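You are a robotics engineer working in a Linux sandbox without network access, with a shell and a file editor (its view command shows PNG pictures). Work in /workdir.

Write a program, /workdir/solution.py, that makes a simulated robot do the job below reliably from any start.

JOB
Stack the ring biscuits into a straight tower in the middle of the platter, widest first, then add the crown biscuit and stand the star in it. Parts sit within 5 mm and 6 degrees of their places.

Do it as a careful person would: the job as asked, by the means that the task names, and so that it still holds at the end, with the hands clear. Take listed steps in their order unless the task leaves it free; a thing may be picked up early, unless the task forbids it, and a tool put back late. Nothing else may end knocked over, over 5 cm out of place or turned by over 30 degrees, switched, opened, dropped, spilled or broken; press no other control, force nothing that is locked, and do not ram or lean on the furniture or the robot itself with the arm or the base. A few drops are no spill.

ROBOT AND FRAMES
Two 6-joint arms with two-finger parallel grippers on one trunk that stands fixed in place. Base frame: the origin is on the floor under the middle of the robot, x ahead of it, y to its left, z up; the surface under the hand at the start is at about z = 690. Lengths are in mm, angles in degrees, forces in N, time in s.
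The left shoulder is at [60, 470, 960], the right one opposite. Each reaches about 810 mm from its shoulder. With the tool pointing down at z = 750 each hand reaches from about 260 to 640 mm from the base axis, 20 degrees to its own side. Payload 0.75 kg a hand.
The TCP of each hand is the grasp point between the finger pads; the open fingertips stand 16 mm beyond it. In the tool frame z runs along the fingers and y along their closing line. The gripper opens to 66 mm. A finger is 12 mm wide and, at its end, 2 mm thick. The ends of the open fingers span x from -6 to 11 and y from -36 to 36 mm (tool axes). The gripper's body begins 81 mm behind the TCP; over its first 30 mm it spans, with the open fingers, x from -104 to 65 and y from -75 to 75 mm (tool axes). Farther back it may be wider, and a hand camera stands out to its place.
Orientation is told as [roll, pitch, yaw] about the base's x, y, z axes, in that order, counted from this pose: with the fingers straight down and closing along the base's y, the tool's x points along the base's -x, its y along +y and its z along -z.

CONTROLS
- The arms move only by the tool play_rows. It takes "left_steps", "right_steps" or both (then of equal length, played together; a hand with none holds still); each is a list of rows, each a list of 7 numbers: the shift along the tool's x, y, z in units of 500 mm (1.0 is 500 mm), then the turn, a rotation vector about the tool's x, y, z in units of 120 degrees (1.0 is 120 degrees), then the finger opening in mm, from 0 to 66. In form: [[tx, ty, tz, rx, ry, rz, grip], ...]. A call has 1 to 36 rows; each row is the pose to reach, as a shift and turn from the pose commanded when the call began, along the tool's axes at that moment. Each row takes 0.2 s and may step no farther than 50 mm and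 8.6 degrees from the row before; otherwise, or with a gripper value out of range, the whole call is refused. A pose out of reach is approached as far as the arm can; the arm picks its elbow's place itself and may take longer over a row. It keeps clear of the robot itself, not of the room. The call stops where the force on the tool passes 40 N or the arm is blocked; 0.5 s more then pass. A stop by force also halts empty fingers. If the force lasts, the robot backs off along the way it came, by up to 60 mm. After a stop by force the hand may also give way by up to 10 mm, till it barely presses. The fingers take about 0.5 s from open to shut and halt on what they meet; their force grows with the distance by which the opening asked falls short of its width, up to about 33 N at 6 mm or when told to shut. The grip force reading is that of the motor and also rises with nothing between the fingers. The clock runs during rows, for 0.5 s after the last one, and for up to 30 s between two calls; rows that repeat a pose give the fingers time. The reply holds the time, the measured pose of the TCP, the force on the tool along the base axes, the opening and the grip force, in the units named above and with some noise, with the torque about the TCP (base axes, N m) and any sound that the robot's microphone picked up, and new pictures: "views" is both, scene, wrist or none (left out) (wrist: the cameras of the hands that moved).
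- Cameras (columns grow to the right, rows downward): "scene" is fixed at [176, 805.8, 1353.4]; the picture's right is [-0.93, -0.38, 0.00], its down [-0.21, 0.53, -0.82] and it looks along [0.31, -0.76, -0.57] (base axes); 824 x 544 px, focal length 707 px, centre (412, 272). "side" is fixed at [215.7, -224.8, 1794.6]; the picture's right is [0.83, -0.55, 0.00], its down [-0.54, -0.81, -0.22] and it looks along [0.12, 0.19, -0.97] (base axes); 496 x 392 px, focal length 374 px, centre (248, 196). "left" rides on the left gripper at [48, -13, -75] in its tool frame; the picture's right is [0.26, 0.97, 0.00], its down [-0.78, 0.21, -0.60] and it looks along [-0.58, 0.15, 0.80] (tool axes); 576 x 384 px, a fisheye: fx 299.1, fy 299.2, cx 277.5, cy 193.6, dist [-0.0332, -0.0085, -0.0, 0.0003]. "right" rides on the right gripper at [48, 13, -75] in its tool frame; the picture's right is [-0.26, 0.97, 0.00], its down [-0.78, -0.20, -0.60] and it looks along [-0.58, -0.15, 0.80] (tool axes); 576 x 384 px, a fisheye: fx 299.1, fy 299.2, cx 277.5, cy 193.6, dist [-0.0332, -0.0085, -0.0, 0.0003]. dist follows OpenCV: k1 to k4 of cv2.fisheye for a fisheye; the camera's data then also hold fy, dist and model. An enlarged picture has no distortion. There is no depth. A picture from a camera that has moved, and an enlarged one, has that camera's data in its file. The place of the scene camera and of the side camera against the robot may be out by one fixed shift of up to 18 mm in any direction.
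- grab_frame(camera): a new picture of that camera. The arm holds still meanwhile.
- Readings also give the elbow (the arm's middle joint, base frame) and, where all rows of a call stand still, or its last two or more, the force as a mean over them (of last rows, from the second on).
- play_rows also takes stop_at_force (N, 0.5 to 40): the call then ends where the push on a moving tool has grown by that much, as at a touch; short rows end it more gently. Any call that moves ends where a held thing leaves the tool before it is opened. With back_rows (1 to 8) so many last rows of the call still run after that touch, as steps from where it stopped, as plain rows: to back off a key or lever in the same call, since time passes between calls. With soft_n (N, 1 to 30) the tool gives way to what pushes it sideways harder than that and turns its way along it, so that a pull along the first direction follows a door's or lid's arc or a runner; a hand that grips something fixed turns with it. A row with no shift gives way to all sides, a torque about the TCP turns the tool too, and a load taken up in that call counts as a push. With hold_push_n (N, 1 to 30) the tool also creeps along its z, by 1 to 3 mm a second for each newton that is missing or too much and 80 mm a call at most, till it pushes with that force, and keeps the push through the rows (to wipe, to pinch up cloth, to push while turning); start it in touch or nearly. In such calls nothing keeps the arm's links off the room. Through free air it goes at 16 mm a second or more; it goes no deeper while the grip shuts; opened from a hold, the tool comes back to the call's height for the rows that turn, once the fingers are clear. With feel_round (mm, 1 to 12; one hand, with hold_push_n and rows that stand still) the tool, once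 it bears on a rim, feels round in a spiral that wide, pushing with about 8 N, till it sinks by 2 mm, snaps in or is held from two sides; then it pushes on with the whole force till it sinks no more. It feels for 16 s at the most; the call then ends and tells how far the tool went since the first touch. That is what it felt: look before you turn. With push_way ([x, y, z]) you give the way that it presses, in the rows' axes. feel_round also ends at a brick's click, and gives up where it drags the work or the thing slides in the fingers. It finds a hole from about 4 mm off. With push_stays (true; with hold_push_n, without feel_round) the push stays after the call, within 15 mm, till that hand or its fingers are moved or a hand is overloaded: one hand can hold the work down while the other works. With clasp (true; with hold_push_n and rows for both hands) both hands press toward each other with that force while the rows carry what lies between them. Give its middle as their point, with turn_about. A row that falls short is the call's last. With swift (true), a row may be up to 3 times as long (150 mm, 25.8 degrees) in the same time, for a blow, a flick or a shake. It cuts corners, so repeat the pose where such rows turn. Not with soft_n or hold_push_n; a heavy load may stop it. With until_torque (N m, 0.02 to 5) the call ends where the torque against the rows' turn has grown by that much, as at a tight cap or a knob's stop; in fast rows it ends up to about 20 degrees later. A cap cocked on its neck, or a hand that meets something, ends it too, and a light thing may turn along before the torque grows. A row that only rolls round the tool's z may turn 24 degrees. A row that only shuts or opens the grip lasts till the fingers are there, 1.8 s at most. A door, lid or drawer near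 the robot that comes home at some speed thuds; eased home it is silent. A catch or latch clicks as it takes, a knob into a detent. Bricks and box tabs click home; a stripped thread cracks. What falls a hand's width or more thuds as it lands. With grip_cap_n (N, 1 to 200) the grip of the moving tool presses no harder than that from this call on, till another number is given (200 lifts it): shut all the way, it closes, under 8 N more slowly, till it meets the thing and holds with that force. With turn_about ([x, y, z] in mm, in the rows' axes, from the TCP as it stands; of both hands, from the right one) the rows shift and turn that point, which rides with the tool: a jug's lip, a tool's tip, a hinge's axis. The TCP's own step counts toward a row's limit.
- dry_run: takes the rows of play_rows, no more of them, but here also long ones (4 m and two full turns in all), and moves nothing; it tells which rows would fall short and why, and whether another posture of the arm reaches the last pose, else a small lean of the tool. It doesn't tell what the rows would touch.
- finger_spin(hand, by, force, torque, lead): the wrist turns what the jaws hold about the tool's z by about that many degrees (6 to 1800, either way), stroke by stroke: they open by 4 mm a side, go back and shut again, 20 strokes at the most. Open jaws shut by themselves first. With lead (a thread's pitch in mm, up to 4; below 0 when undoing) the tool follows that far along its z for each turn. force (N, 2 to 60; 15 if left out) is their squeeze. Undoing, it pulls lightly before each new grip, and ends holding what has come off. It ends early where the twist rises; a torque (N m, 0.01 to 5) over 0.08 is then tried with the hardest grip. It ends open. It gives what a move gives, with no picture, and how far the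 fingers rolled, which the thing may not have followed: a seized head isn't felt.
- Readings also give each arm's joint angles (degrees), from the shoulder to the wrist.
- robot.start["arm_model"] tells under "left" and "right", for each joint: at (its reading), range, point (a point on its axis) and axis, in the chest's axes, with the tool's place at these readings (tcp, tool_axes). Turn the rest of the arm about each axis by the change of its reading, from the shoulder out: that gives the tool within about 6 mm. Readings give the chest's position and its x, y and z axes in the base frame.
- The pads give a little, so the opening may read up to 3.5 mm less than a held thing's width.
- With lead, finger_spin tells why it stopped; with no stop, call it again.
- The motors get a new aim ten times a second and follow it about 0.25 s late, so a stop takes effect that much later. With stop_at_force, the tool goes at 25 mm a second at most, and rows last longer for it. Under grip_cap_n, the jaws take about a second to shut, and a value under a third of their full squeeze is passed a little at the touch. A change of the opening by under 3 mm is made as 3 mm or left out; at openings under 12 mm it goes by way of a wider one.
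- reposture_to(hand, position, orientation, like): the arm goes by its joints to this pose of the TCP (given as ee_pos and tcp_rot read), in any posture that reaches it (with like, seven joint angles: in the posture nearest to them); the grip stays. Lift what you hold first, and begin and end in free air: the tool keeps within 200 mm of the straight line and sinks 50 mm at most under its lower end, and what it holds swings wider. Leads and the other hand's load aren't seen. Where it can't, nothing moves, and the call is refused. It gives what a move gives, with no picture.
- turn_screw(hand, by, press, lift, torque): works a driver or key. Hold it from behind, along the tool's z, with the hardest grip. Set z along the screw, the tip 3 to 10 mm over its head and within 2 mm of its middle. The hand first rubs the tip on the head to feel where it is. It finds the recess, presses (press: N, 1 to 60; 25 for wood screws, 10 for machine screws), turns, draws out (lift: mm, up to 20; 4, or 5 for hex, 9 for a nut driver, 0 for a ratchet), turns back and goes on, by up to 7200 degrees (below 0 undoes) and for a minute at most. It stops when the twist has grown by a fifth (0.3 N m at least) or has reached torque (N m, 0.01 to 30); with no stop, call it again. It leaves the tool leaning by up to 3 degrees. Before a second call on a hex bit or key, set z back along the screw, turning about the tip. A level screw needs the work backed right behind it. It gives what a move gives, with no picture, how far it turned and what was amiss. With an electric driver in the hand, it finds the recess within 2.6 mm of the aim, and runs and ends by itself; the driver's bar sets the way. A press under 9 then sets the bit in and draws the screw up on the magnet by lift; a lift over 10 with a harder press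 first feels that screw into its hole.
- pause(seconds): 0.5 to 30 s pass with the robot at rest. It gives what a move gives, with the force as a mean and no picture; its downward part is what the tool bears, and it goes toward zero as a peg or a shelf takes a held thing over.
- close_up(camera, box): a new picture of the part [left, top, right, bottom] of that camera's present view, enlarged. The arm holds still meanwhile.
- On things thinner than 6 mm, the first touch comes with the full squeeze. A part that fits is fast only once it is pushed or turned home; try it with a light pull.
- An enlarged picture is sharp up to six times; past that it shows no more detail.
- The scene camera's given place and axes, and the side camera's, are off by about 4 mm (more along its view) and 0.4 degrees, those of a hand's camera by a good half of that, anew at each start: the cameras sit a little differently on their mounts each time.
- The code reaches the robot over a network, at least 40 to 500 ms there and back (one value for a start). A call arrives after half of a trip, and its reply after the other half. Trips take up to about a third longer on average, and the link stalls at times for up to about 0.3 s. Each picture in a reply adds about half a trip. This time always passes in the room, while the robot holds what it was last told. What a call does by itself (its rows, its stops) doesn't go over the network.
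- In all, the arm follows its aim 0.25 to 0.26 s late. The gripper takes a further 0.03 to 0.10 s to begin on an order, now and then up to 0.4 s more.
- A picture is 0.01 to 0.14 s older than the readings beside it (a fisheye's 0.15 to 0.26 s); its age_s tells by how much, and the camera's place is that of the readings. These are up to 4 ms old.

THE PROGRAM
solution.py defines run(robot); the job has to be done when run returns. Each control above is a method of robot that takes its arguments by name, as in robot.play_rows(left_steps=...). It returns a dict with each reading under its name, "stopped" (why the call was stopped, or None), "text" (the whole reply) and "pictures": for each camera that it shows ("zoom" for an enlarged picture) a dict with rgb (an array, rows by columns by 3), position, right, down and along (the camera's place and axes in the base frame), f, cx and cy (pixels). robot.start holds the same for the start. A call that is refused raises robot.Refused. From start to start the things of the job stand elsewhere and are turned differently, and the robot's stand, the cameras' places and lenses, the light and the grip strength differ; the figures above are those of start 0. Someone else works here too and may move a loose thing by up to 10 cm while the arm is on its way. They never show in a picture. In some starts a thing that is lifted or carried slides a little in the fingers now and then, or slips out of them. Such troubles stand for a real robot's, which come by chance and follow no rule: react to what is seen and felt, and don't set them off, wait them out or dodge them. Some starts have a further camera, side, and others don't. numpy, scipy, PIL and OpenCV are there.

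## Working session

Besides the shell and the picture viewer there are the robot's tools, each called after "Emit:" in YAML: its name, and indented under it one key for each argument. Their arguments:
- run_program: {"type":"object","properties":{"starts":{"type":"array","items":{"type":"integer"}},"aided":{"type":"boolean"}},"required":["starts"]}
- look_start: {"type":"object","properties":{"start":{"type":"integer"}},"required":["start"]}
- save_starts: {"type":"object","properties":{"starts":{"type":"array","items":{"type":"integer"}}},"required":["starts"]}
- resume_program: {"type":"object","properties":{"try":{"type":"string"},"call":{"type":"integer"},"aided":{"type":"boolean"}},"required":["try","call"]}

Start 0 reads:
time: 0.0
left_ee_pos: [319.0, 152.0, 1034.0]
left_tcp_rot: [0.9, 0.8, -0.2]
left_wrist_force: [0.2, 0.9, -0.6]
left_ft_torque: [0.01, 0.02, -0.02]
left_opening: 66.0
left_gripper_force: 0.1
left_joint angles: [50.8, 10.8, 0.0, 81.1, 0.1, 89.4, 50.6]
left_elbow: [132.0, 381.0, 1243.8]
right_ee_pos: [392.4, -138.3, 955.9]
right_tcp_rot: [-0.9, 1.0, 0.2]
right_wrist_force: [0.7, -0.4, -0.4]
right_ft_torque: [0.04, -0.05, -0.01]
right_opening: 66.0
right_gripper_force: 0.1
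right_joint angles: [44.9, 24.6, 0.0, 75.5, 0.1, 81.3, 44.6]
right_elbow: [186.9, -344.0, 1208.1]
chest position: [0.1, -0.1, 959.8]
chest axes: [[1.0, 0.0, 0.0], [0.0, 1.0, 0.0], [0.0, 0.0, 1.0]]
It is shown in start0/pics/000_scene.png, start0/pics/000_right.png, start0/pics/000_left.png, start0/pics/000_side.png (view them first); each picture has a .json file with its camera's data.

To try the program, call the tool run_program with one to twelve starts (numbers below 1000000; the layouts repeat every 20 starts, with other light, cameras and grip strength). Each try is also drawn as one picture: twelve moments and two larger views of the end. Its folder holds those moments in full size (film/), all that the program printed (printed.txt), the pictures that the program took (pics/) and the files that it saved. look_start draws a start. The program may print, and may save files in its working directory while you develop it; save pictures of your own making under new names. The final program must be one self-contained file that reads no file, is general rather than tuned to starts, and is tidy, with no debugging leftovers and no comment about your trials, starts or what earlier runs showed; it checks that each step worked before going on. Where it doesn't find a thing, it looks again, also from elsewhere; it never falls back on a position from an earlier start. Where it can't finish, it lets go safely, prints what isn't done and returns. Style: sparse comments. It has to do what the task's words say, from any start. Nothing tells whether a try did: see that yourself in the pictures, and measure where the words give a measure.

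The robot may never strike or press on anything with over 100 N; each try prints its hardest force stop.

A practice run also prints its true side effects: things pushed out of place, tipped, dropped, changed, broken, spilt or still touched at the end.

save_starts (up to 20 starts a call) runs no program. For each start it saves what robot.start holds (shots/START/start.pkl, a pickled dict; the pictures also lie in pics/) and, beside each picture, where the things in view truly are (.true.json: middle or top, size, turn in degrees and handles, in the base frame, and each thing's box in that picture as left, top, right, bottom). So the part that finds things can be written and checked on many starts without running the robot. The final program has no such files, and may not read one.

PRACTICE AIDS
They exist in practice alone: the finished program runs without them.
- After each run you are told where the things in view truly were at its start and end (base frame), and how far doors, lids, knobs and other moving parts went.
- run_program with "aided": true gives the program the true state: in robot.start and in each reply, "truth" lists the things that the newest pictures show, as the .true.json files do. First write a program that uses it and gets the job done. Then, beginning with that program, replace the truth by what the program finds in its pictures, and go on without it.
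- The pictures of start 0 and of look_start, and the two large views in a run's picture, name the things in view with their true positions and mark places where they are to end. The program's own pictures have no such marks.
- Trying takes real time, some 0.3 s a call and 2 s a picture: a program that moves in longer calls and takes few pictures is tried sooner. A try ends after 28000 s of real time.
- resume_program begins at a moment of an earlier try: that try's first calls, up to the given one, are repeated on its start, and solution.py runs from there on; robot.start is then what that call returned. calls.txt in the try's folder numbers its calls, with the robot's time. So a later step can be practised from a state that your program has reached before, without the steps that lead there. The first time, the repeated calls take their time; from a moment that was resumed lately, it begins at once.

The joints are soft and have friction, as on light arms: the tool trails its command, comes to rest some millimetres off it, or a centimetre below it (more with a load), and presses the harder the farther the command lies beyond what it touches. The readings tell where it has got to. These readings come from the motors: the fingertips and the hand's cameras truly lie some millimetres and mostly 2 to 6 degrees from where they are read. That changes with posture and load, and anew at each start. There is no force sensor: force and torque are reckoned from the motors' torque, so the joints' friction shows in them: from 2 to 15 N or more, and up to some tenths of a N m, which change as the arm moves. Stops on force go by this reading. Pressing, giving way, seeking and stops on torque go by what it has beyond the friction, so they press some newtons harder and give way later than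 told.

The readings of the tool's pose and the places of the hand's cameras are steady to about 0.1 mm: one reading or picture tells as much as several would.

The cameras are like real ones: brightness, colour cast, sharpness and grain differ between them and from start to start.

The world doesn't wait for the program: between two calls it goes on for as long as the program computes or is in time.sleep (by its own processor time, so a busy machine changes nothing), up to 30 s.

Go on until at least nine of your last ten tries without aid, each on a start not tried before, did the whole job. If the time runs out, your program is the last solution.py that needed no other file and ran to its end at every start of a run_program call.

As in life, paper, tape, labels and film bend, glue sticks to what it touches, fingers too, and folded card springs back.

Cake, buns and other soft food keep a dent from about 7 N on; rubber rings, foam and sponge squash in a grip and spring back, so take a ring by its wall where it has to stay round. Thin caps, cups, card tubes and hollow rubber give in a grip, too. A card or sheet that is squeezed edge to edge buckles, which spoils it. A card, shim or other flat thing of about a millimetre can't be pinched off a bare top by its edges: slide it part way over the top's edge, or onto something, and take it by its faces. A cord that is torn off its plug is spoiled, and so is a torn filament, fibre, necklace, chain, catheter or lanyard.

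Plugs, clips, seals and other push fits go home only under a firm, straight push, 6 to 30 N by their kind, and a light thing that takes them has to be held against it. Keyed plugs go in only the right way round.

```bash
cd /workdir; ls -laR . | head -60; for f in start0/pics/*.json; do echo $f; cat $f; echo; done; nproc; free -g; python3 -c "import cv2, numpy, scipy, sys; print(cv2.__version__, numpy.__version__, scipy.__version__, sys.version)"; pip list 2>/dev/null
```

```text
.:
total 16
drwxr-xr-x  4 agent agent 4096 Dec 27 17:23 .
drwxr-xr-x 22 root  root  4096 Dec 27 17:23 ..
drwxr-xr-x  2 agent agent 4096 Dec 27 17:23 pics
drwxr-xr-x  3 agent agent 4096 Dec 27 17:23 start0

./pics:
total 8
drwxr-xr-x 2 agent agent 4096 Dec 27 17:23 .
drwxr-xr-x 4 agent agent 4096 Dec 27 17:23 ..

./start0:
total 12
drwxr-xr-x 3 agent agent 4096 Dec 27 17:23 .
drwxr-xr-x 4 agent agent 4096 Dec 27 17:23 ..
drwxr-xr-x 2 agent agent 4096 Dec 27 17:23 pics

./start0/pics:
total 1724
drwxr-xr-x 2 agent agent   4096 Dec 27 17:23 .
drwxr-xr-x 3 agent agent   4096 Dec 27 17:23 ..
-rw-r--r-- 1 agent agent    269 Jan  1  1970 000_left.json
-rw-r--r-- 1 agent agent 328609 Jan  1  1970 000_left.png
-rw-r--r-- 1 agent agent    274 Jan  1  1970 000_right.json
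-rw-r--r-- 1 agent agent 328869 Jan  1  1970 000_right.png
-rw-r--r-- 1 agent agent    197 Jan  1  1970 000_scene.json
-rw-r--r-- 1 agent agent 736102 Jan  1  1970 000_scene.png
-rw-r--r-- 1 agent agent    196 Jan  1  1970 000_side.json
-rw-r--r-- 1 agent agent 339845 Jan  1  1970 000_side.png
start0/pics/000_left.json
{"position": [272.3, 138.3, 1110.1], "right": [-0.2522, 0.9675, 0.0187], "down": [0.7853, 0.1934, 0.5882], "along": [0.5655, 0.1631, -0.8085], "f": 299.1, "cx": 277.5, "cy": 193.6, "fy": 299.2, "dist": [-0.0332, -0.0085, -0.0, 0.0003], "model": "fisheye", "age_s": 0.2}
start0/pics/000_right.json
{"position": [346.0, -124.6, 1032.5], "right": [0.2522, 0.9675, -0.0203], "down": [0.7868, -0.1927, 0.5864], "along": [0.5633, -0.1638, -0.8098], "f": 299.1, "cx": 277.5, "cy": 193.6, "fy": 299.2, "dist": [-0.0332, -0.0085, -0.0, 0.0003], "model": "fisheye", "age_s": 0.193}
start0/pics/000_scene.json
{"position": [176.0, 805.8, 1353.4], "right": [-0.9257, -0.3784, 0.0], "down": [-0.2146, 0.5251, -0.8235], "along": [0.3116, -0.7623, -0.5673], "f": 707.1, "cx": 412.0, "cy": 272.0, "age_s": 0.028}
start0/pics/000_side.json
{"position": [215.7, -224.8, 1794.6], "right": [0.8327, -0.5537, 0.0], "down": [-0.5396, -0.8114, -0.2246], "along": [0.1244, 0.187, -0.9744], "f": 373.6, "cx": 248.0, "cy": 196.0, "age_s": 0.045}
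2
               total        used        free      shared  buff/cache   available
Mem:               3           0           3           0           0           3
Swap:              0           0           0
4.12.0 2.3.5 1.16.1 3.13.15 (main, Aug  5 2026, 12:25:43) [GCC 15.3.0]
```

View /workdir/start0/pics/000_scene.png

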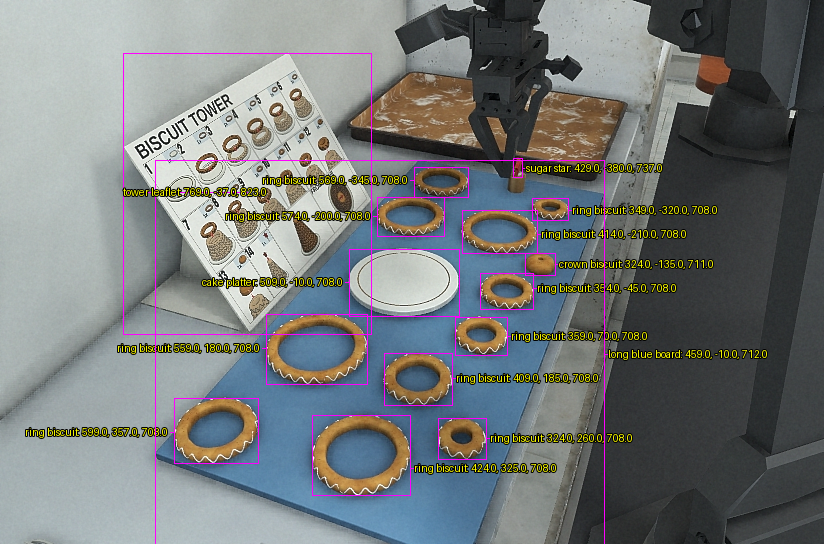

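View /workdir/start0/pics/000_right.png

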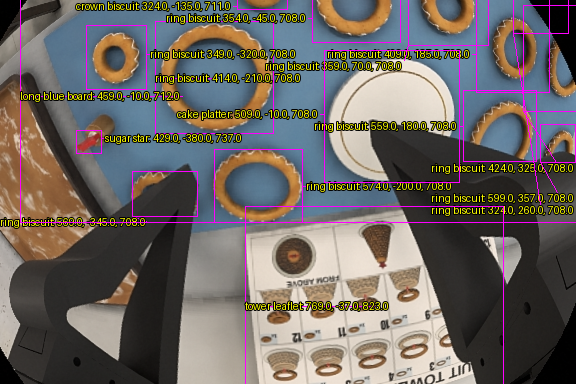

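View /workdir/start0/pics/000_left.png

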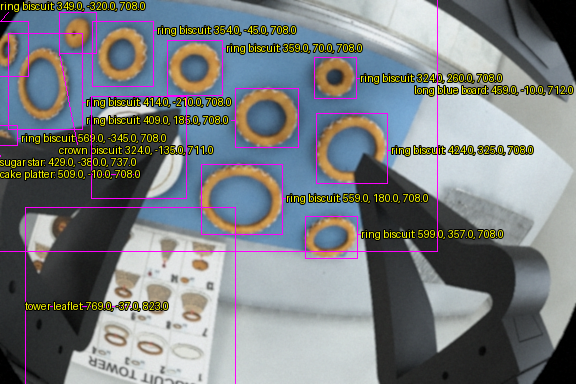

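View /workdir/start0/pics/000_side.png

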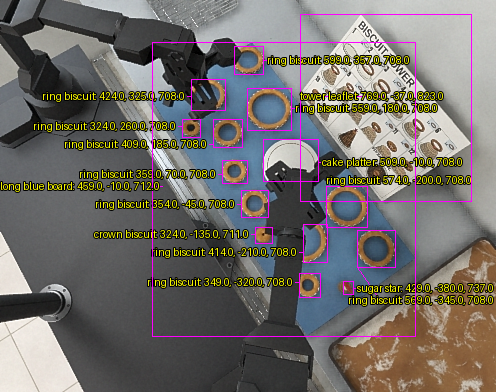

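Emit:
save_starts:
  starts: [0,1,2,3,4,5,6,7,8,9,10,11,12,13,14,15,16,17,18,19]

```text
shots/0: start.pkl, pics/000_scene.true.json, pics/000_right.true.json, pics/000_left.true.json, pics/000_side.true.json
shots/1: start.pkl, pics/000_scene.true.json, pics/000_right.true.json, pics/000_left.true.json, pics/000_side.true.json
shots/2: start.pkl, pics/000_scene.true.json, pics/000_right.true.json, pics/000_left.true.json, pics/000_side.true.json
shots/3: start.pkl, pics/000_scene.true.json, pics/000_right.true.json, pics/000_left.true.json, pics/000_side.true.json
shots/4: start.pkl, pics/000_scene.true.json, pics/000_right.true.json, pics/000_left.true.json, pics/000_side.true.json
shots/5: start.pkl, pics/000_scene.true.json, pics/000_right.true.json, pics/000_left.true.json, pics/000_side.true.json
shots/6: start.pkl, pics/000_scene.true.json, pics/000_right.true.json, pics/000_left.true.json, pics/000_side.true.json
shots/7: start.pkl, pics/000_scene.true.json, pics/000_right.true.json, pics/000_left.true.json, pics/000_side.true.json
shots/8: start.pkl, pics/000_scene.true.json, pics/000_right.true.json, pics/000_left.true.json, pics/000_side.true.json
shots/9: start.pkl, pics/000_scene.true.json, pics/000_right.true.json, pics/000_left.true.json, pics/000_side.true.json
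shots/10: start.pkl, pics/000_scene.true.json, pics/000_right.true.json, pics/000_left.true.json, pics/000_side.true.json
shots/11: start.pkl, pics/000_scene.true.json, pics/000_right.true.json, pics/000_left.true.json, pics/000_side.true.json
shots/12: start.pkl, pics/000_scene.true.json, pics/000_right.true.json, pics/000_left.true.json, pics/000_side.true.json
shots/13: start.pkl, pics/000_scene.true.json, pics/000_right.true.json, pics/000_left.true.json, pics/000_side.true.json
shots/14: start.pkl, pics/000_scene.true.json, pics/000_right.true.json, pics/000_left.true.json, pics/000_side.true.json
shots/15: start.pkl, pics/000_scene.true.json, pics/000_right.true.json, pics/000_left.true.json, pics/000_side.true.json
shots/16: start.pkl, pics/000_scene.true.json, pics/000_right.true.json, pics/000_left.true.json, pics/000_side.true.json
shots/17: start.pkl, pics/000_scene.true.json, pics/000_right.true.json, pics/000_left.true.json, pics/000_side.true.json
shots/18: start.pkl, pics/000_scene.true.json, pics/000_right.true.json, pics/000_left.true.json, pics/000_side.true.json
shots/19: start.pkl, pics/000_scene.true.json, pics/000_right.true.json, pics/000_left.true.json, pics/000_side.true.json
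```

```bash
cd /workdir; ls shots/0 shots/0/pics; cat shots/0/pics/000_scene.true.json; echo; python3 -c "
import pickle, pprint
s=pickle.load(open('shots/0/start.pkl','rb'))
for k,v in s.items():
    if k=='pictures':
        for c,p in v.items(): print(c,{a:(b if a!='rgb' else b.shape) for a,b in p.items()})
    else: print(k, ':', v)
"
```

```text
shots/0:
pics
start.pkl

shots/0/pics:
000_left.json
000_left.png
000_left.true.json
000_right.json
000_right.png
000_right.true.json
000_scene.json
000_scene.png
000_scene.true.json
000_side.json
000_side.png
000_side.true.json
{"time_s": 0.0, "things": [{"name": "ring biscuit", "centre": [559.0, 180.0, 708.0], "size": [136.0, 132.0, 13.0], "yaw": -90.0, "tilt": 0, "foot_top_z": [702.0, 715.0], "box": [266, 314, 367, 384]}, {"name": "ring biscuit", "centre": [414.0, -210.0, 708.0], "size": [128.0, 124.0, 13.0], "yaw": -50.0, "tilt": 0, "foot_top_z": [702.0, 715.0], "box": [462, 210, 537, 253]}, {"name": "ring biscuit", "centre": [574.0, -200.0, 708.0], "size": [120.0, 117.0, 13.0], "yaw": -10.0, "tilt": 0, "foot_top_z": [702.0, 715.0], "box": [377, 197, 444, 236]}, {"name": "ring biscuit", "centre": [424.0, 325.0, 708.0], "size": [112.0, 109.0, 13.0], "yaw": 30.0, "tilt": 0, "foot_top_z": [702.0, 715.0], "box": [312, 415, 410, 495]}, {"name": "ring biscuit", "centre": [569.0, -345.0, 708.0], "size": [104.0, 101.0, 13.0], "yaw": 70.0, "tilt": 0, "foot_top_z": [702.0, 715.0], "box": [414, 167, 468, 197]}, {"name": "ring biscuit", "centre": [599.0, 357.0, 708.0], "size": [96.0, 93.0, 13.0], "yaw": 105.0, "tilt": 0, "foot_top_z": [702.0, 715.0], "box": [174, 398, 258, 463]}, {"name": "ring biscuit", "centre": [409.0, 185.0, 708.0], "size": [88.0, 85.0, 13.0], "yaw": 150.0, "tilt": 0, "foot_top_z": [702.0, 715.0], "box": [384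, 353, 452, 405]}, {"name": "ring biscuit", "centre": [354.0, -45.0, 708.0], "size": [80.0, 76.0, 13.0], "yaw": -170.0, "tilt": 0, "foot_top_z": [702.0, 715.0], "box": [480, 273, 533, 309]}, {"name": "ring biscuit", "centre": [359.0, 70.0, 708.0], "size": [72.0, 68.0, 13.0], "yaw": -130.0, "tilt": 0, "foot_top_z": [702.0, 715.0], "box": [455, 317, 507, 355]}, {"name": "ring biscuit", "centre": [349.0, -320.0, 708.0], "size": [64.0, 60.0, 13.0], "yaw": -90.0, "tilt": 0, "foot_top_z": [702.0, 715.0], "box": [532, 198, 568, 220]}, {"name": "ring biscuit", "centre": [324.0, 260.0, 708.0], "size": [56.0, 53.0, 13.0], "yaw": -50.0, "tilt": 0, "foot_top_z": [702.0, 715.0], "box": [438, 418, 486, 459]}, {"name": "crown biscuit", "centre": [324.0, -135.0, 711.0], "size": [47.0, 47.0, 18.0], "yaw": -90.0, "tilt": 0, "foot_top_z": [702.0, 720.0], "box": [525, 253, 555, 275]}, {"name": "sugar star", "centre": [429.0, -380.0, 737.0], "size": [36.0, 16.0, 63.0], "yaw": -90.0, "tilt": 0, "foot_top_z": [706.0, 769.0], "box": [513, 158, 522, 177]}, {"name": "long blue board", "centre": [459.0, -10.0, 712.0], "size": [840.0, 380.0, 44.0], "yaw": -90.0, "tilt": 0, "foot_top_z": [690.0, 734.0], "box": [155, 160, 604, 544]}, {"name": "cake platter", "centre": [509.0, -10.0, 708.0], "size": [170.0, 170.0, 12.0], "yaw": -90.0, "tilt": 0, "foot_top_z": [702.0, 714.0], "box": [349, 249, 459, 316]}, {"name": "tower leaflet", "centre": [769.0, -37.0, 823.0], "size": [420.0, 193.0, 265.0], "yaw": -90.0, "tilt": 0, "foot_top_z": [690.0, 955.0], "box": [123, 53, 371, 334]}]}
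stopped : None
text : time: 0.0
left_ee_pos: [319.0, 152.0, 1034.0]
left_tcp_rot: [0.9, 0.8, -0.2]
left_wrist_force: [0.2, 0.9, -0.6]
left_ft_torque: [0.01, 0.02, -0.02]
left_opening: 66.0
left_gripper_force: 0.1
left_joint angles: [50.8, 10.8, 0.0, 81.1, 0.1, 89.4, 50.6]
left_elbow: [132.0, 381.0, 1243.8]
right_ee_pos: [392.4, -138.3, 955.9]
right_tcp_rot: [-0.9, 1.0, 0.2]
right_wrist_force: [0.7, -0.4, -0.4]
right_ft_torque: [0.04, -0.05, -0.01]
right_opening: 66.0
right_gripper_force: 0.1
right_joint angles: [44.9, 24.6, 0.0, 75.5, 0.1, 81.3, 44.6]
right_elbow: [186.9, -344.0, 1208.1]
chest position: [0.1, -0.1, 959.8]
chest axes: [[1.0, 0.0, 0.0], [0.0, 1.0, 0.0], [0.0, 0.0, 1.0]]
time : 0.0
left_ee_pos : [319.0, 152.0, 1034.0]
left_tcp_rot : [0.9, 0.8, -0.2]
left_wrist_force : [0.2, 0.9, -0.6]
left_ft_torque : [0.01, 0.02, -0.02]
left_opening : 66.0
left_gripper_force : 0.1
left_joint angles : [50.8, 10.8, 0.0, 81.1, 0.1, 89.4, 50.6]
left_elbow : [132.0, 381.0, 1243.8]
right_ee_pos : [392.4, -138.3, 955.9]
right_tcp_rot : [-0.9, 1.0, 0.2]
right_wrist_force : [0.7, -0.4, -0.4]
right_ft_torque : [0.04, -0.05, -0.01]
right_opening : 66.0
right_gripper_force : 0.1
right_joint angles : [44.9, 24.6, 0.0, 75.5, 0.1, 81.3, 44.6]
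right_elbow : [186.9, -344.0, 1208.1]
chest position : [0.1, -0.1, 959.8]
chest axes : [[1.0, 0.0, 0.0], [0.0, 1.0, 0.0], [0.0, 0.0, 1.0]]
scene {'position': array([ 176. ,  805.8, 1353.4]), 'right': array([-0.9257, -0.3784,  0.    ]), 'down': array([-0.2146,  0.5251, -0.8235]), 'along': array([ 0.3116, -0.7623, -0.5673]), 'f': 707.1, 'cx': 412.0, 'cy': 272.0, 'age_s': 0.028, 'rgb': (544, 824, 3)}
right {'position': array([ 346. , -124.6, 1032.5]), 'right': array([ 0.2522,  0.9675, -0.0203]), 'down': array([ 0.7868, -0.1927,  0.5864]), 'along': array([ 0.5633, -0.1638, -0.8098]), 'f': 299.1, 'cx': 277.5, 'cy': 193.6, 'fy': 299.2, 'dist': array([-0.0332, -0.0085, -0.    ,  0.0003]), 'model': 'fisheye', 'age_s': 0.193, 'rgb': (384, 576, 3)}
left {'position': array([ 272.3,  138.3, 1110.1]), 'right': array([-0.2522,  0.9675,  0.0187]), 'down': array([0.7853, 0.1934, 0.5882]), 'along': array([ 0.5655,  0.1631, -0.8085]), 'f': 299.1, 'cx': 277.5, 'cy': 193.6, 'fy': 299.2, 'dist': array([-0.0332, -0.0085, -0.    ,  0.0003]), 'model': 'fisheye', 'age_s': 0.2, 'rgb': (384, 576, 3)}
side {'position': array([ 215.7, -224.8, 1794.6]), 'right': array([ 0.8327, -0.5537,  0.    ]), 'down': array([-0.5396, -0.8114, -0.2246]), 'along': array([ 0.1244,  0.187 , -0.9744]), 'f': 373.6, 'cx': 248.0, 'cy': 196.0, 'age_s': 0.045, 'rgb': (392, 496, 3)}
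arm_model : {'left': {'at': [50.8, 10.77, 0.0, 81.12, 0.08, 89.35, 50.55], 'range': [[-175.0, 175.0], [-104.0, 70.0], [0.0, 0.0], [2.0, 178.0], [-175.0, 175.0], [-105.0, 126.0], [-175.0, 175.0]], 'point': [[60.0, 470.0, -48.0], [60.0, 470.0, 0.0], [60.0, 470.0, 0.0], [132.4, 381.2, 283.6], [258.8, 226.3, 277.0], [321.9, 148.9, 273.7], [320.4, 150.5, 169.0]], 'axis': [[0.0, 0.0, -1.0], [0.7749, 0.6321, 0.0], [0.0, 0.0, 0.0], [0.7749, 0.6321, 0.0], [-0.6317, 0.7745, 0.033], [0.7749, 0.6321, -0.0013], [0.0148, -0.016, 0.9998]], 'slides': [False, False, False, False, False, False, False], 'tcp': [319.1, 152.1, 74.0], 'tool_axes': [[-0.9999, 0.0033, 0.014], [0.0035, 0.9999, 0.0159], [-0.014, 0.016, -0.9998]]}, 'right': {'at': [44.91, 24.59, 0.0, 75.5, 0.07, 81.27, 44.6], 'range': [[-175.0, 175.0], [-104.0, 70.0], [0.0, 0.0], [2.0, 178.0], [-175.0, 175.0], [-105.0, 126.0], [-175.0, 175.0]], 'point': [[60.0, -470.0, -48.1], [60.0, -470.0, 0.0], [60.0, -470.0, 0.0], [186.8, -343.7, 248.0], [326.2, -204.6, 213.0], [396.0, -135.1, 195.5], [394.1, -136.8, 90.8]], 'axis': [[0.0, 0.0, 1.0], [-0.7059, 0.7083, 0.0], [0.0, 0.0, 0.0], [-0.7059, 0.7083, 0.0], [0.6973, 0.695, -0.1751], [-0.7058, 0.7084, 0.0013], [-0.0177, -0.0158, -0.9997]], 'slides': [False, False, False, False, False, False, False], 'tcp': [392.5, -138.3, -4.2], 'tool_axes': [[-0.9998, -0.0042, 0.017], [-0.0044, 0.9999, -0.0158], [-0.0169, -0.0158, -0.9997]]}}
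```

```bash
cd /workdir; mkdir -p dev; python3 -c "
import pickle, cv2, numpy as np
for g in range(4):
    ims=[]
    for i in range(g*6,min(20,g*6+6)):
        s=pickle.load(open(f'shots/{i}/start.pkl','rb'))
        im=s['pictures']['scene']['rgb'][:,:,::-1].copy()
        print(i, im.shape, list(s['pictures']), s['pictures']['scene']['position'], s['pictures']['scene']['f'], s['left_ee_pos'], s['right_ee_pos'])
        im=cv2.resize(im,(824,544))
        cv2.putText(im,str(i),(10,30),0,1,(0,0,255),2)
        ims.append(im)
    while len(ims)<6: ims.append(ims[0]*0)
    cv2.imwrite(f'dev/m{g}.png',np.vstack([np.hstack(ims[j:j+2]) for j in (0,2,4)]))
"
```

```text
0 (544, 824, 3) ['scene', 'right', 'left', 'side'] [ 176.   805.8 1353.4] 707.1 [319.0, 152.0, 1034.0] [392.4, -138.3, 955.9]
1 (544, 824, 3) ['scene', 'right', 'left', 'side'] [ 633.2 -626.9 1482.2] 571.5 [376.5, 180.6, 983.8] [327.8, -129.8, 990.8]
2 (544, 824, 3) ['scene', 'right', 'left', 'side'] [ -175.  -1021.6  1520.3] 747.3 [390.9, 142.8, 940.9] [368.6, -196.7, 1036.4]
3 (544, 824, 3) ['scene', 'right', 'left', 'side'] [ 216.5  732.5 1490.8] 738.7 [377.5, 178.5, 995.3] [377.5, -177.0, 970.1]
4 (544, 824, 3) ['scene', 'right', 'left', 'side'] [  628.6 -1006.2  1731.2] 747.3 [410.0, 73.5, 942.9] [317.8, -155.0, 1026.8]
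5 (544, 824, 3) ['scene', 'right', 'left', 'side'] [-434.5 -740.3 2206.6] 747.3 [359.9, 213.3, 1038.5] [332.6, -115.5, 998.3]
6 (544, 824, 3) ['scene', 'right', 'left', 'side'] [  -18.8 -1520.4  1688.6] 747.3 [398.4, 120.6, 949.0] [410.1, -274.8, 995.5]
7 (544, 824, 3) ['scene', 'right', 'left', 'side'] [  85.  -798.4 1349.8] 722.5 [332.7, 119.1, 1034.6] [333.7, -113.7, 1020.2]
8 (544, 824, 3) ['scene', 'right', 'left', 'side'] [ 272.1 -824.1 1342.5] 647.9 [329.1, 128.5, 1000.5] [320.6, -147.8, 1008.4]
9 (544, 824, 3) ['scene', 'right', 'left', 'side'] [ 668.9  564.4 1534.5] 483.3 [337.2, 104.5, 999.3] [423.5, -250.5, 936.4]
10 (544, 824, 3) ['scene', 'right', 'left', 'side'] [ 119.4 -763.3 1330.1] 715.9 [366.7, 200.3, 954.9] [332.9, -115.7, 1016.5]
11 (544, 824, 3) ['scene', 'right', 'left', 'side'] [-282.4  856.  2266.1] 747.3 [370.9, 307.2, 948.0] [345.8, -61.0, 969.8]
12 (544, 824, 3) ['scene', 'right', 'left', 'side'] [  89.1  848.8 1433.9] 747.3 [366.1, 201.6, 1017.5] [347.8, -49.9, 988.8]
13 (544, 824, 3) ['scene', 'right', 'left', 'side'] [ 129.9  780.  1499.9] 670.7 [369.2, 196.4, 1013.3] [341.1, -87.5, 969.8]
14 (544, 824, 3) ['scene', 'right', 'left', 'side'] [ 599.7 -501.  1575. ] 547.7 [447.9, 310.7, 1022.5] [344.2, -74.1, 959.8]
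15 (544, 824, 3) ['scene', 'right', 'left', 'side'] [ 631.8 -747.6 1452.4] 592.0 [381.3, 169.4, 953.7] [391.1, -141.8, 947.7]
16 (544, 824, 3) ['scene', 'right', 'left', 'side'] [ 206.9  813.9 1381.2] 726.6 [361.7, 209.2, 1008.9] [385.8, -157.7, 976.3]
17 (544, 824, 3) ['scene', 'right', 'left', 'side'] [-181.1 -557.2 1926.3] 747.3 [377.8, 177.9, 999.2] [402.3, -102.8, 943.8]
18 (544, 824, 3) ['scene', 'right', 'left', 'side'] [ 497.6  793.2 1594.2] 493.7 [365.3, 257.5, 951.2] [342.7, -79.8, 994.6]
19 (544, 824, 3) ['scene', 'right', 'left', 'side'] [ 528.   817.7 1425.9] 540.9 [344.8, 236.3, 1041.0] [335.7, -107.9, 997.2]
```

View /workdir/dev/m0.png

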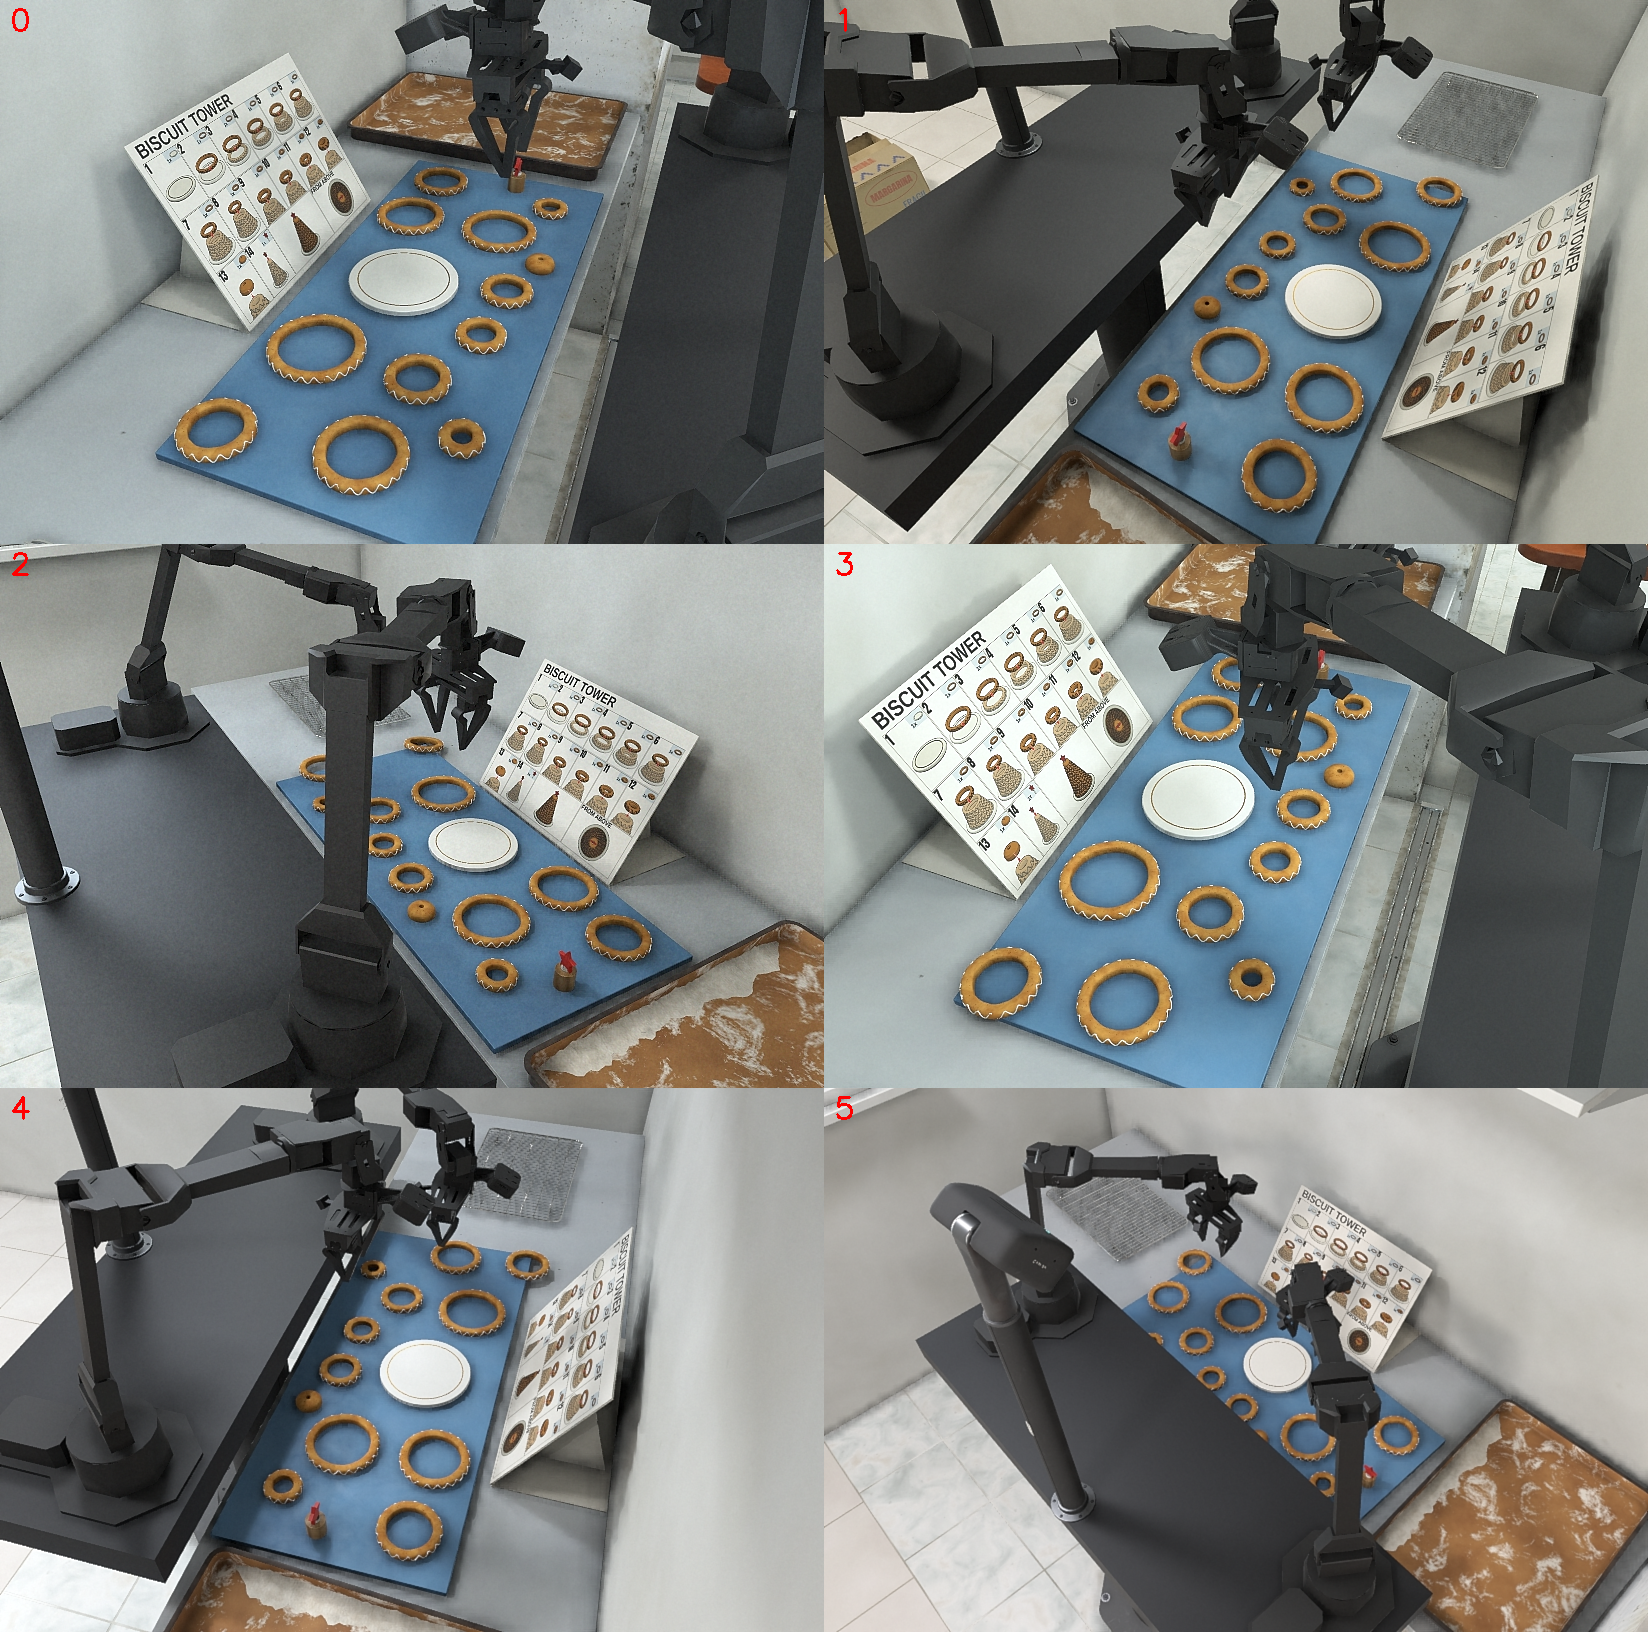

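View /workdir/dev/m1.png

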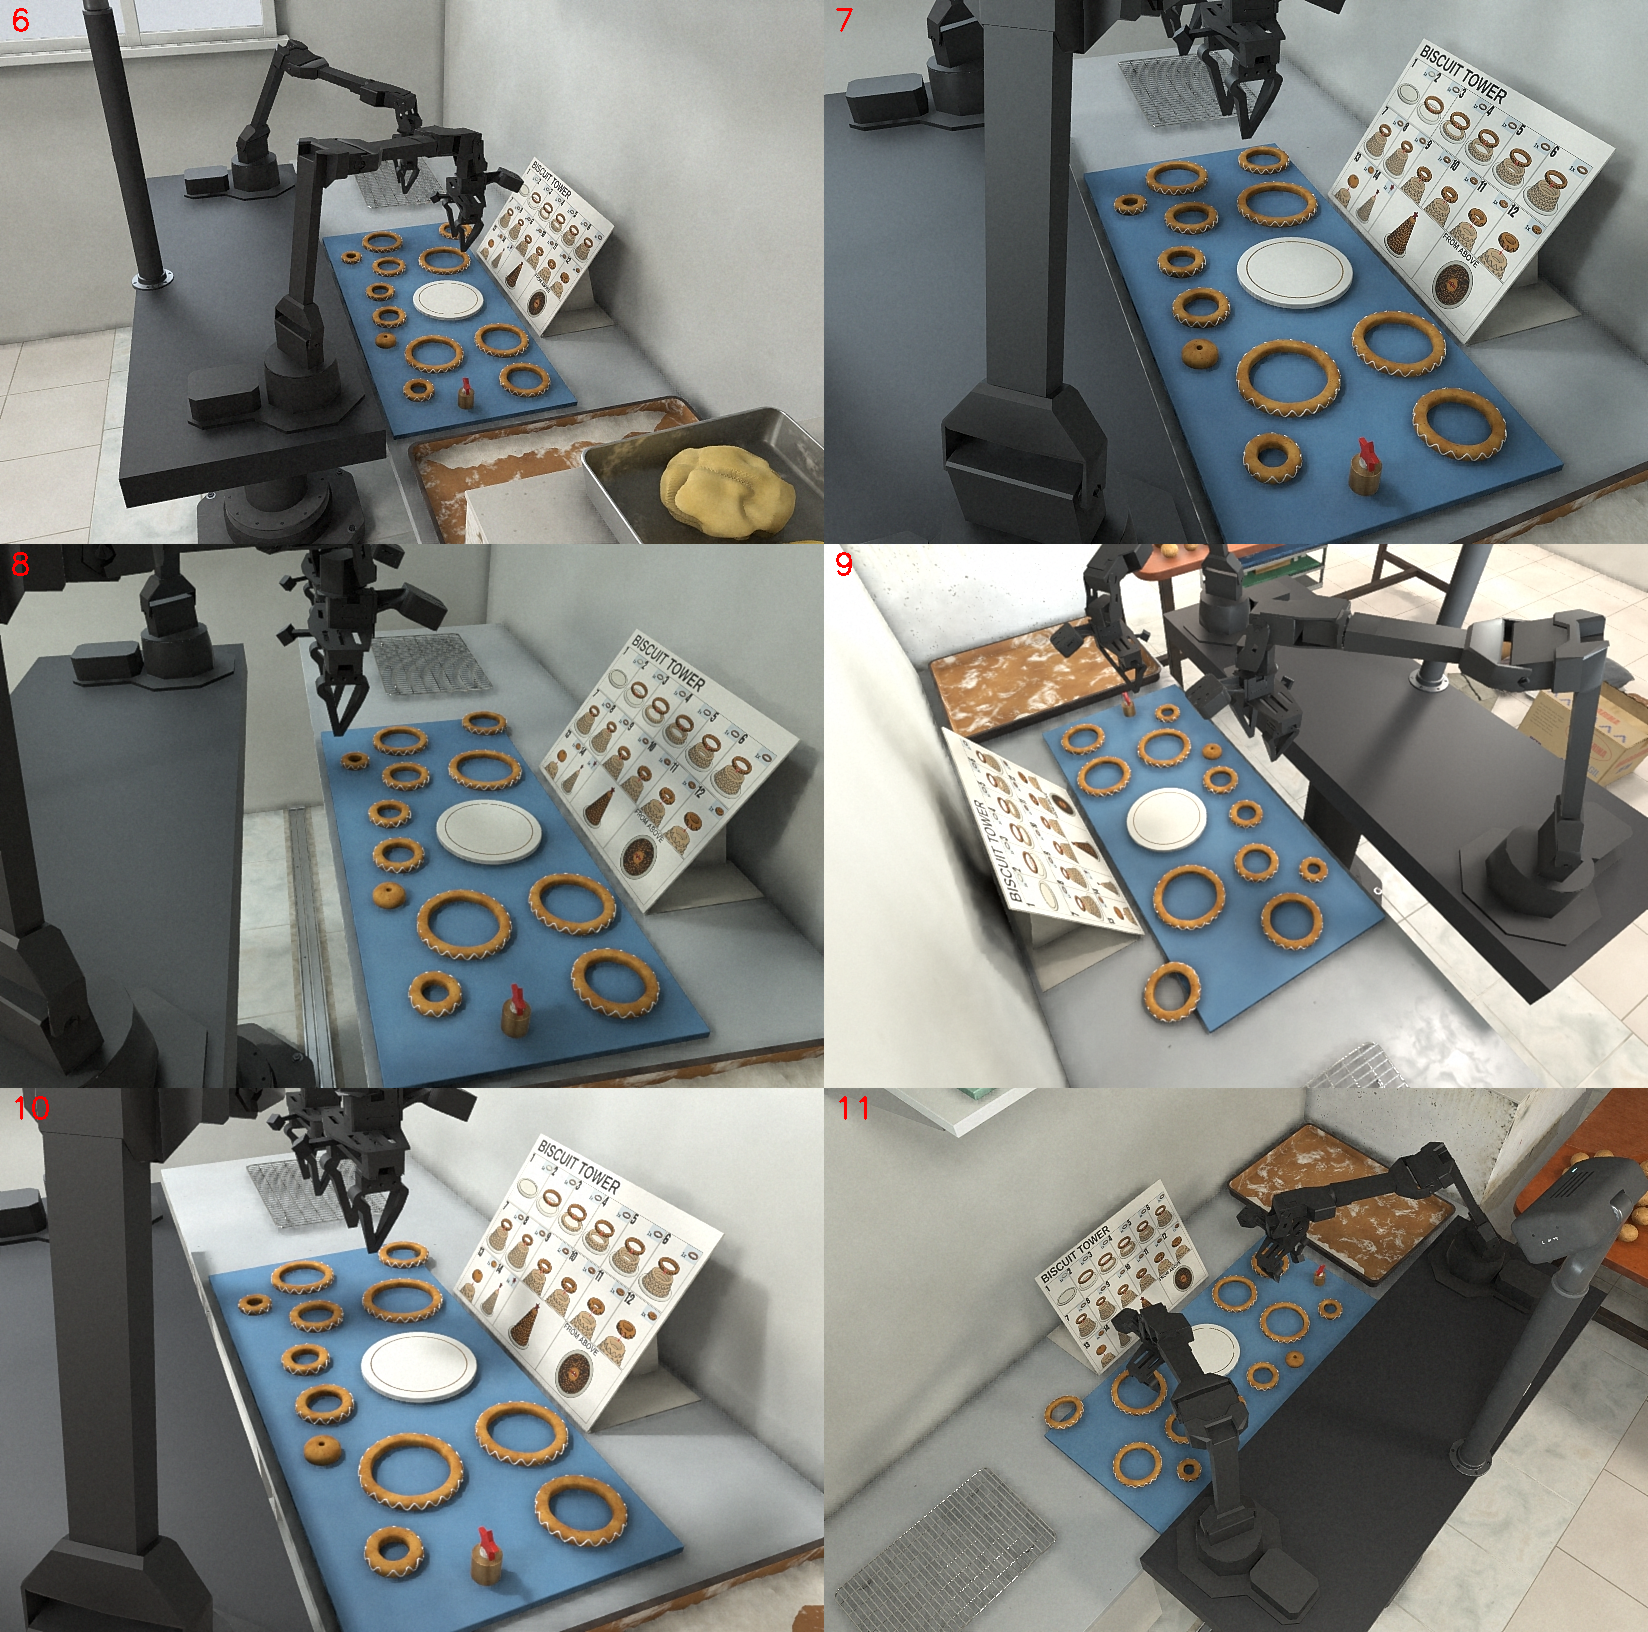

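```bash
cd /workdir; python3 -c "
import json,glob
for i in range(20):
    T={}
    for f in glob.glob(f'shots/{i}/pics/*.true.json'):
        for t in json.load(open(f))['things']:
            T[(t['name'],tuple(t['centre']))]=t
    print('---',i)
    r=sorted([t for t in T.values() if t['name']=='ring biscuit'],key=lambda t:-t['size'][0])
    print(' rings',len(r),' '.join('%d:(%d,%d)'%(t['size'][0],t['centre'][0],t['centre'][1]) for t in r), set((t['size'][2],tuple(t['foot_top_z'])) for t in r))
    print(' ',' | '.join('%s %s %s y%d'%(t['name'][:6],[int(x) for x in t['centre']],[int(x) for x in t['size']],t['yaw']) for t in T.values() if t['name']!='ring biscuit'))
"
```

```text
--- 0
 rings 11 136:(559,180) 128:(414,-210) 120:(574,-200) 112:(424,325) 104:(569,-345) 96:(599,357) 88:(409,185) 80:(354,-45) 72:(359,70) 64:(349,-320) 56:(324,260) {(13.0, (702.0, 715.0))}
  crown  [324, -135, 711] [47, 47, 18] y-90 | sugar  [429, -380, 737] [36, 16, 63] y-90 | long b [459, -10, 712] [840, 380, 44] y-90 | cake p [509, -10, 708] [170, 170, 12] y-90 | tower  [769, -37, 823] [420, 193, 265] y-90
--- 1
 rings 11 136:(509,230) 128:(364,-160) 120:(524,-150) 112:(374,375) 104:(519,-295) 96:(538,441) 88:(359,235) 80:(304,5) 72:(309,120) 64:(299,-270) 56:(274,310) {(13.0, (702.0, 715.0))}
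  crown  [274, -85, 711] [47, 47, 18] y-90 | sugar  [379, -330, 737] [36, 16, 63] y-90 | cake p [459, 40, 708] [170, 170, 12] y-90 | long b [409, 40, 712] [840, 380, 44] y-90 | tower  [717, 45, 823] [420, 193, 265] y-89
--- 2
 rings 11 136:(559,130) 128:(414,-260) 120:(574,-250) 112:(383,355) 104:(569,-395) 96:(641,354) 88:(409,135) 80:(354,-95) 72:(359,20) 64:(349,-370) 56:(324,210) {(13.0, (686.0, 724.0)), (13.0, (702.0, 715.0))}
  crown  [324, -185, 711] [47, 47, 18] y-90 | sugar  [429, -430, 737] [36, 16, 63] y-90 | long b [459, -60, 712] [840, 380, 44] y-90 | cake p [509, -60, 708] [170, 170, 12] y-90 | tower  [760, -60, 823] [420, 193, 265] y-90
--- 3
 rings 11 136:(609,180) 128:(464,-210) 120:(624,-200) 112:(504,341) 104:(619,-345) 96:(655,371) 88:(459,185) 80:(404,-45) 72:(409,70) 64:(399,-320) 56:(374,260) {(13.0, (702.0, 715.0))}
  crown  [374, -135, 711] [47, 47, 18] y-90 | sugar  [479, -380, 737] [36, 16, 63] y-90 | long b [509, -10, 712] [840, 380, 44] y-90 | cake p [559, -10, 708] [170, 170, 12] y-90
--- 4
 rings 11 136:(459,130) 128:(314,-260) 120:(474,-250) 112:(387,300) 104:(469,-395) 96:(544,315) 88:(309,135) 80:(254,-95) 72:(259,20) 64:(249,-370) 56:(224,210) {(13.0, (702.0, 715.0))}
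  crown  [224, -185, 711] [47, 47, 18] y-90 | sugar  [329, -430, 737] [36, 16, 63] y-90 | cake p [409, -60, 708] [170, 170, 12] y-90 | long b [359, -60, 712] [840, 380, 44] y-90 | tower  [671, -59, 823] [420, 193, 265] y-91
--- 5
 rings 11 136:(459,230) 128:(314,-160) 120:(474,-150) 112:(354,404) 104:(469,-295) 96:(492,458) 88:(309,235) 80:(254,5) 72:(259,120) 64:(249,-270) 56:(224,310) {(13.0, (702.0, 715.0))}
  crown  [224, -85, 711] [47, 47, 18] y-90 | sugar  [329, -330, 737] [36, 16, 63] y-90 | cake p [409, 40, 708] [170, 170, 12] y-90 | long b [359, 40, 712] [840, 380, 44] y-90 | tower  [671, 77, 823] [420, 193, 265] y-90
--- 6
 rings 11 136:(509,130) 128:(364,-260) 120:(524,-250) 112:(374,275) 104:(519,-395) 96:(592,288) 88:(359,135) 80:(304,-95) 72:(309,20) 64:(299,-370) 56:(274,210) {(13.0, (702.0, 715.0))}
  crown  [274, -185, 711] [47, 47, 18] y-90 | sugar  [379, -430, 737] [36, 16, 63] y-90 | cake p [459, -60, 708] [170, 170, 12] y-90 | long b [409, -60, 712] [840, 380, 44] y-90 | tower  [714, -33, 823] [420, 193, 265] y-89
--- 7
 rings 11 136:(509,180) 128:(364,-210) 120:(524,-200) 112:(374,325) 104:(519,-345) 96:(546,336) 88:(359,185) 80:(304,-45) 72:(309,70) 64:(299,-320) 56:(274,260) {(13.0, (702.0, 715.0))}
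  crown  [274, -135, 711] [47, 47, 18] y-90 | sugar  [379, -380, 737] [36, 16, 63] y-90 | long b [409, -10, 712] [840, 380, 44] y-90 | cake p [459, -10, 708] [170, 170, 12] y-90
--- 8
 rings 11 136:(609,180) 128:(464,-210) 120:(624,-200) 112:(474,325) 104:(619,-345) 96:(664,368) 88:(459,185) 80:(404,-45) 72:(409,70) 64:(399,-320) 56:(374,260) {(13.0, (702.0, 715.0))}
  crown  [374, -135, 711] [47, 47, 18] y-90 | sugar  [479, -380, 737] [36, 16, 63] y-90 | long b [509, -10, 712] [840, 380, 44] y-90 | cake p [559, -10, 708] [170, 170, 12] y-90
--- 9
 rings 11 136:(509,130) 128:(364,-260) 120:(524,-250) 112:(374,275) 104:(519,-395) 96:(619,271) 88:(359,135) 80:(304,-95) 72:(309,20) 64:(299,-370) 56:(274,210) {(13.0, (689.0, 721.0)), (13.0, (702.0, 715.0))}
  crown  [274, -185, 711] [47, 47, 18] y-90 | sugar  [379, -430, 737] [36, 16, 63] y-90 | cake p [459, -60, 708] [170, 170, 12] y-90 | long b [409, -60, 712] [840, 380, 44] y-90 | tower  [710, -60, 823] [420, 193, 265] y-90
--- 10
 rings 11 136:(509,230) 128:(364,-160) 120:(524,-150) 112:(374,375) 104:(519,-295) 96:(575,389) 88:(359,235) 80:(304,5) 72:(309,120) 64:(299,-270) 56:(274,310) {(13.0, (702.0, 715.0))}
  crown  [274, -85, 711] [47, 47, 18] y-90 | sugar  [379, -330, 737] [36, 16, 63] y-90 | long b [409, 40, 712] [840, 380, 44] y-90 | cake p [459, 40, 708] [170, 170, 12] y-90 | tower  [710, 40, 823] [420, 193, 265] y-90
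--- 11
 rings 11 136:(509,280) 128:(364,-110) 120:(524,-100) 112:(374,425) 104:(519,-245) 96:(606,438) 88:(359,285) 80:(304,55) 72:(309,170) 64:(299,-220) 56:(274,360) {(13.0, (689.0, 725.0)), (13.0, (702.0, 715.0))}
  crown  [274, -35, 711] [47, 47, 18] y-90 | sugar  [379, -280, 737] [36, 16, 63] y-90 | long b [409, 90, 712] [840, 380, 44] y-90 | cake p [459, 90, 708] [170, 170, 12] y-90 | tower  [721, 98, 823] [420, 193, 265] y-89
--- 12
 rings 11 136:(609,280) 128:(464,-110) 120:(624,-100) 112:(474,425) 104:(619,-245) 96:(648,499) 88:(459,285) 80:(404,55) 72:(409,170) 64:(399,-220) 56:(374,360) {(13.0, (702.0, 715.0))}
  crown  [374, -35, 711] [47, 47, 18] y-90 | sugar  [479, -280, 737] [36, 16, 63] y-90 | long b [509, 90, 712] [840, 380, 44] y-90 | cake p [559, 90, 708] [170, 170, 12] y-90
--- 13
 rings 11 136:(509,230) 128:(364,-160) 120:(524,-150) 112:(374,375) 104:(519,-295) 96:(575,414) 88:(359,235) 80:(304,5) 72:(309,120) 64:(299,-270) 56:(274,310) {(13.0, (702.0, 715.0))}
  crown  [274, -85, 711] [47, 47, 18] y-90 | sugar  [379, -330, 737] [36, 16, 63] y-90 | long b [409, 40, 712] [840, 380, 44] y-90 | cake p [459, 40, 708] [170, 170, 12] y-90 | tower  [710, 40, 823] [420, 193, 265] y-90
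--- 14
 rings 11 136:(509,280) 128:(364,-110) 120:(524,-100) 112:(374,425) 104:(519,-245) 96:(557,429) 88:(359,285) 80:(304,55) 72:(309,170) 64:(299,-220) 56:(274,360) {(13.0, (702.0, 715.0))}
  crown  [274, -35, 711] [47, 47, 18] y-90 | sugar  [379, -280, 737] [36, 16, 63] y-90 | long b [409, 90, 712] [840, 380, 44] y-90 | cake p [459, 90, 708] [170, 170, 12] y-90 | tower  [715, 87, 823] [420, 193, 265] y-90
--- 15
 rings 11 136:(559,180) 128:(414,-210) 120:(574,-200) 112:(424,325) 104:(569,-345) 96:(643,364) 88:(409,185) 80:(354,-45) 72:(359,70) 64:(349,-320) 56:(324,260) {(13.0, (702.0, 715.0))}
  crown  [324, -135, 711] [47, 47, 18] y-90 | sugar  [429, -380, 737] [36, 16, 63] y-90 | long b [459, -10, 712] [840, 380, 44] y-90 | cake p [509, -10, 708] [170, 170, 12] y-90 | tower  [763, 9, 823] [420, 193, 265] y-90
--- 16
 rings 11 136:(609,230) 128:(464,-160) 120:(624,-150) 112:(474,375) 104:(619,-295) 96:(641,398) 88:(459,235) 80:(404,5) 72:(409,120) 64:(399,-270) 56:(374,310) {(13.0, (702.0, 715.0))}
  crown  [374, -85, 711] [47, 47, 18] y-90 | sugar  [479, -330, 737] [36, 16, 63] y-90 | long b [509, 40, 712] [840, 380, 44] y-90 | cake p [559, 40, 708] [170, 170, 12] y-90
--- 17
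 rings 11 136:(509,230) 128:(364,-160) 120:(524,-150) 112:(374,375) 104:(519,-295) 96:(541,475) 88:(359,235) 80:(304,5) 72:(309,120) 64:(299,-270) 56:(274,310) {(13.0, (687.0, 724.0)), (13.0, (702.0, 715.0))}
  crown  [274, -85, 711] [47, 47, 18] y-90 | sugar  [379, -330, 737] [36, 16, 63] y-90 | cake p [459, 40, 708] [170, 170, 12] y-90 | long b [409, 40, 712] [840, 380, 44] y-90 | tower  [712, 37, 823] [420, 193, 265] y-90
--- 18
 rings 11 136:(559,280) 128:(414,-110) 120:(574,-100) 112:(398,493) 104:(569,-245) 96:(589,506) 88:(422,279) 80:(354,55) 72:(359,170) 64:(349,-220) 56:(324,360) {(13.0, (702.0, 715.0))}
  crown  [324, -35, 711] [47, 47, 18] y-90 | sugar  [429, -280, 737] [36, 16, 63] y-90 | long b [459, 90, 712] [840, 380, 44] y-90 | cake p [509, 90, 708] [170, 170, 12] y-90
--- 19
 rings 11 136:(509,230) 128:(364,-160) 120:(524,-150) 112:(374,375) 104:(519,-295) 96:(557,394) 88:(359,235) 80:(304,5) 72:(309,120) 64:(299,-270) 56:(274,310) {(13.0, (702.0, 715.0))}
  crown  [274, -85, 711] [47, 47, 18] y-90 | sugar  [379, -330, 737] [36, 16, 63] y-90 | long b [409, 40, 712] [840, 380, 44] y-90 | cake p [459, 40, 708] [170, 170, 12] y-90
```

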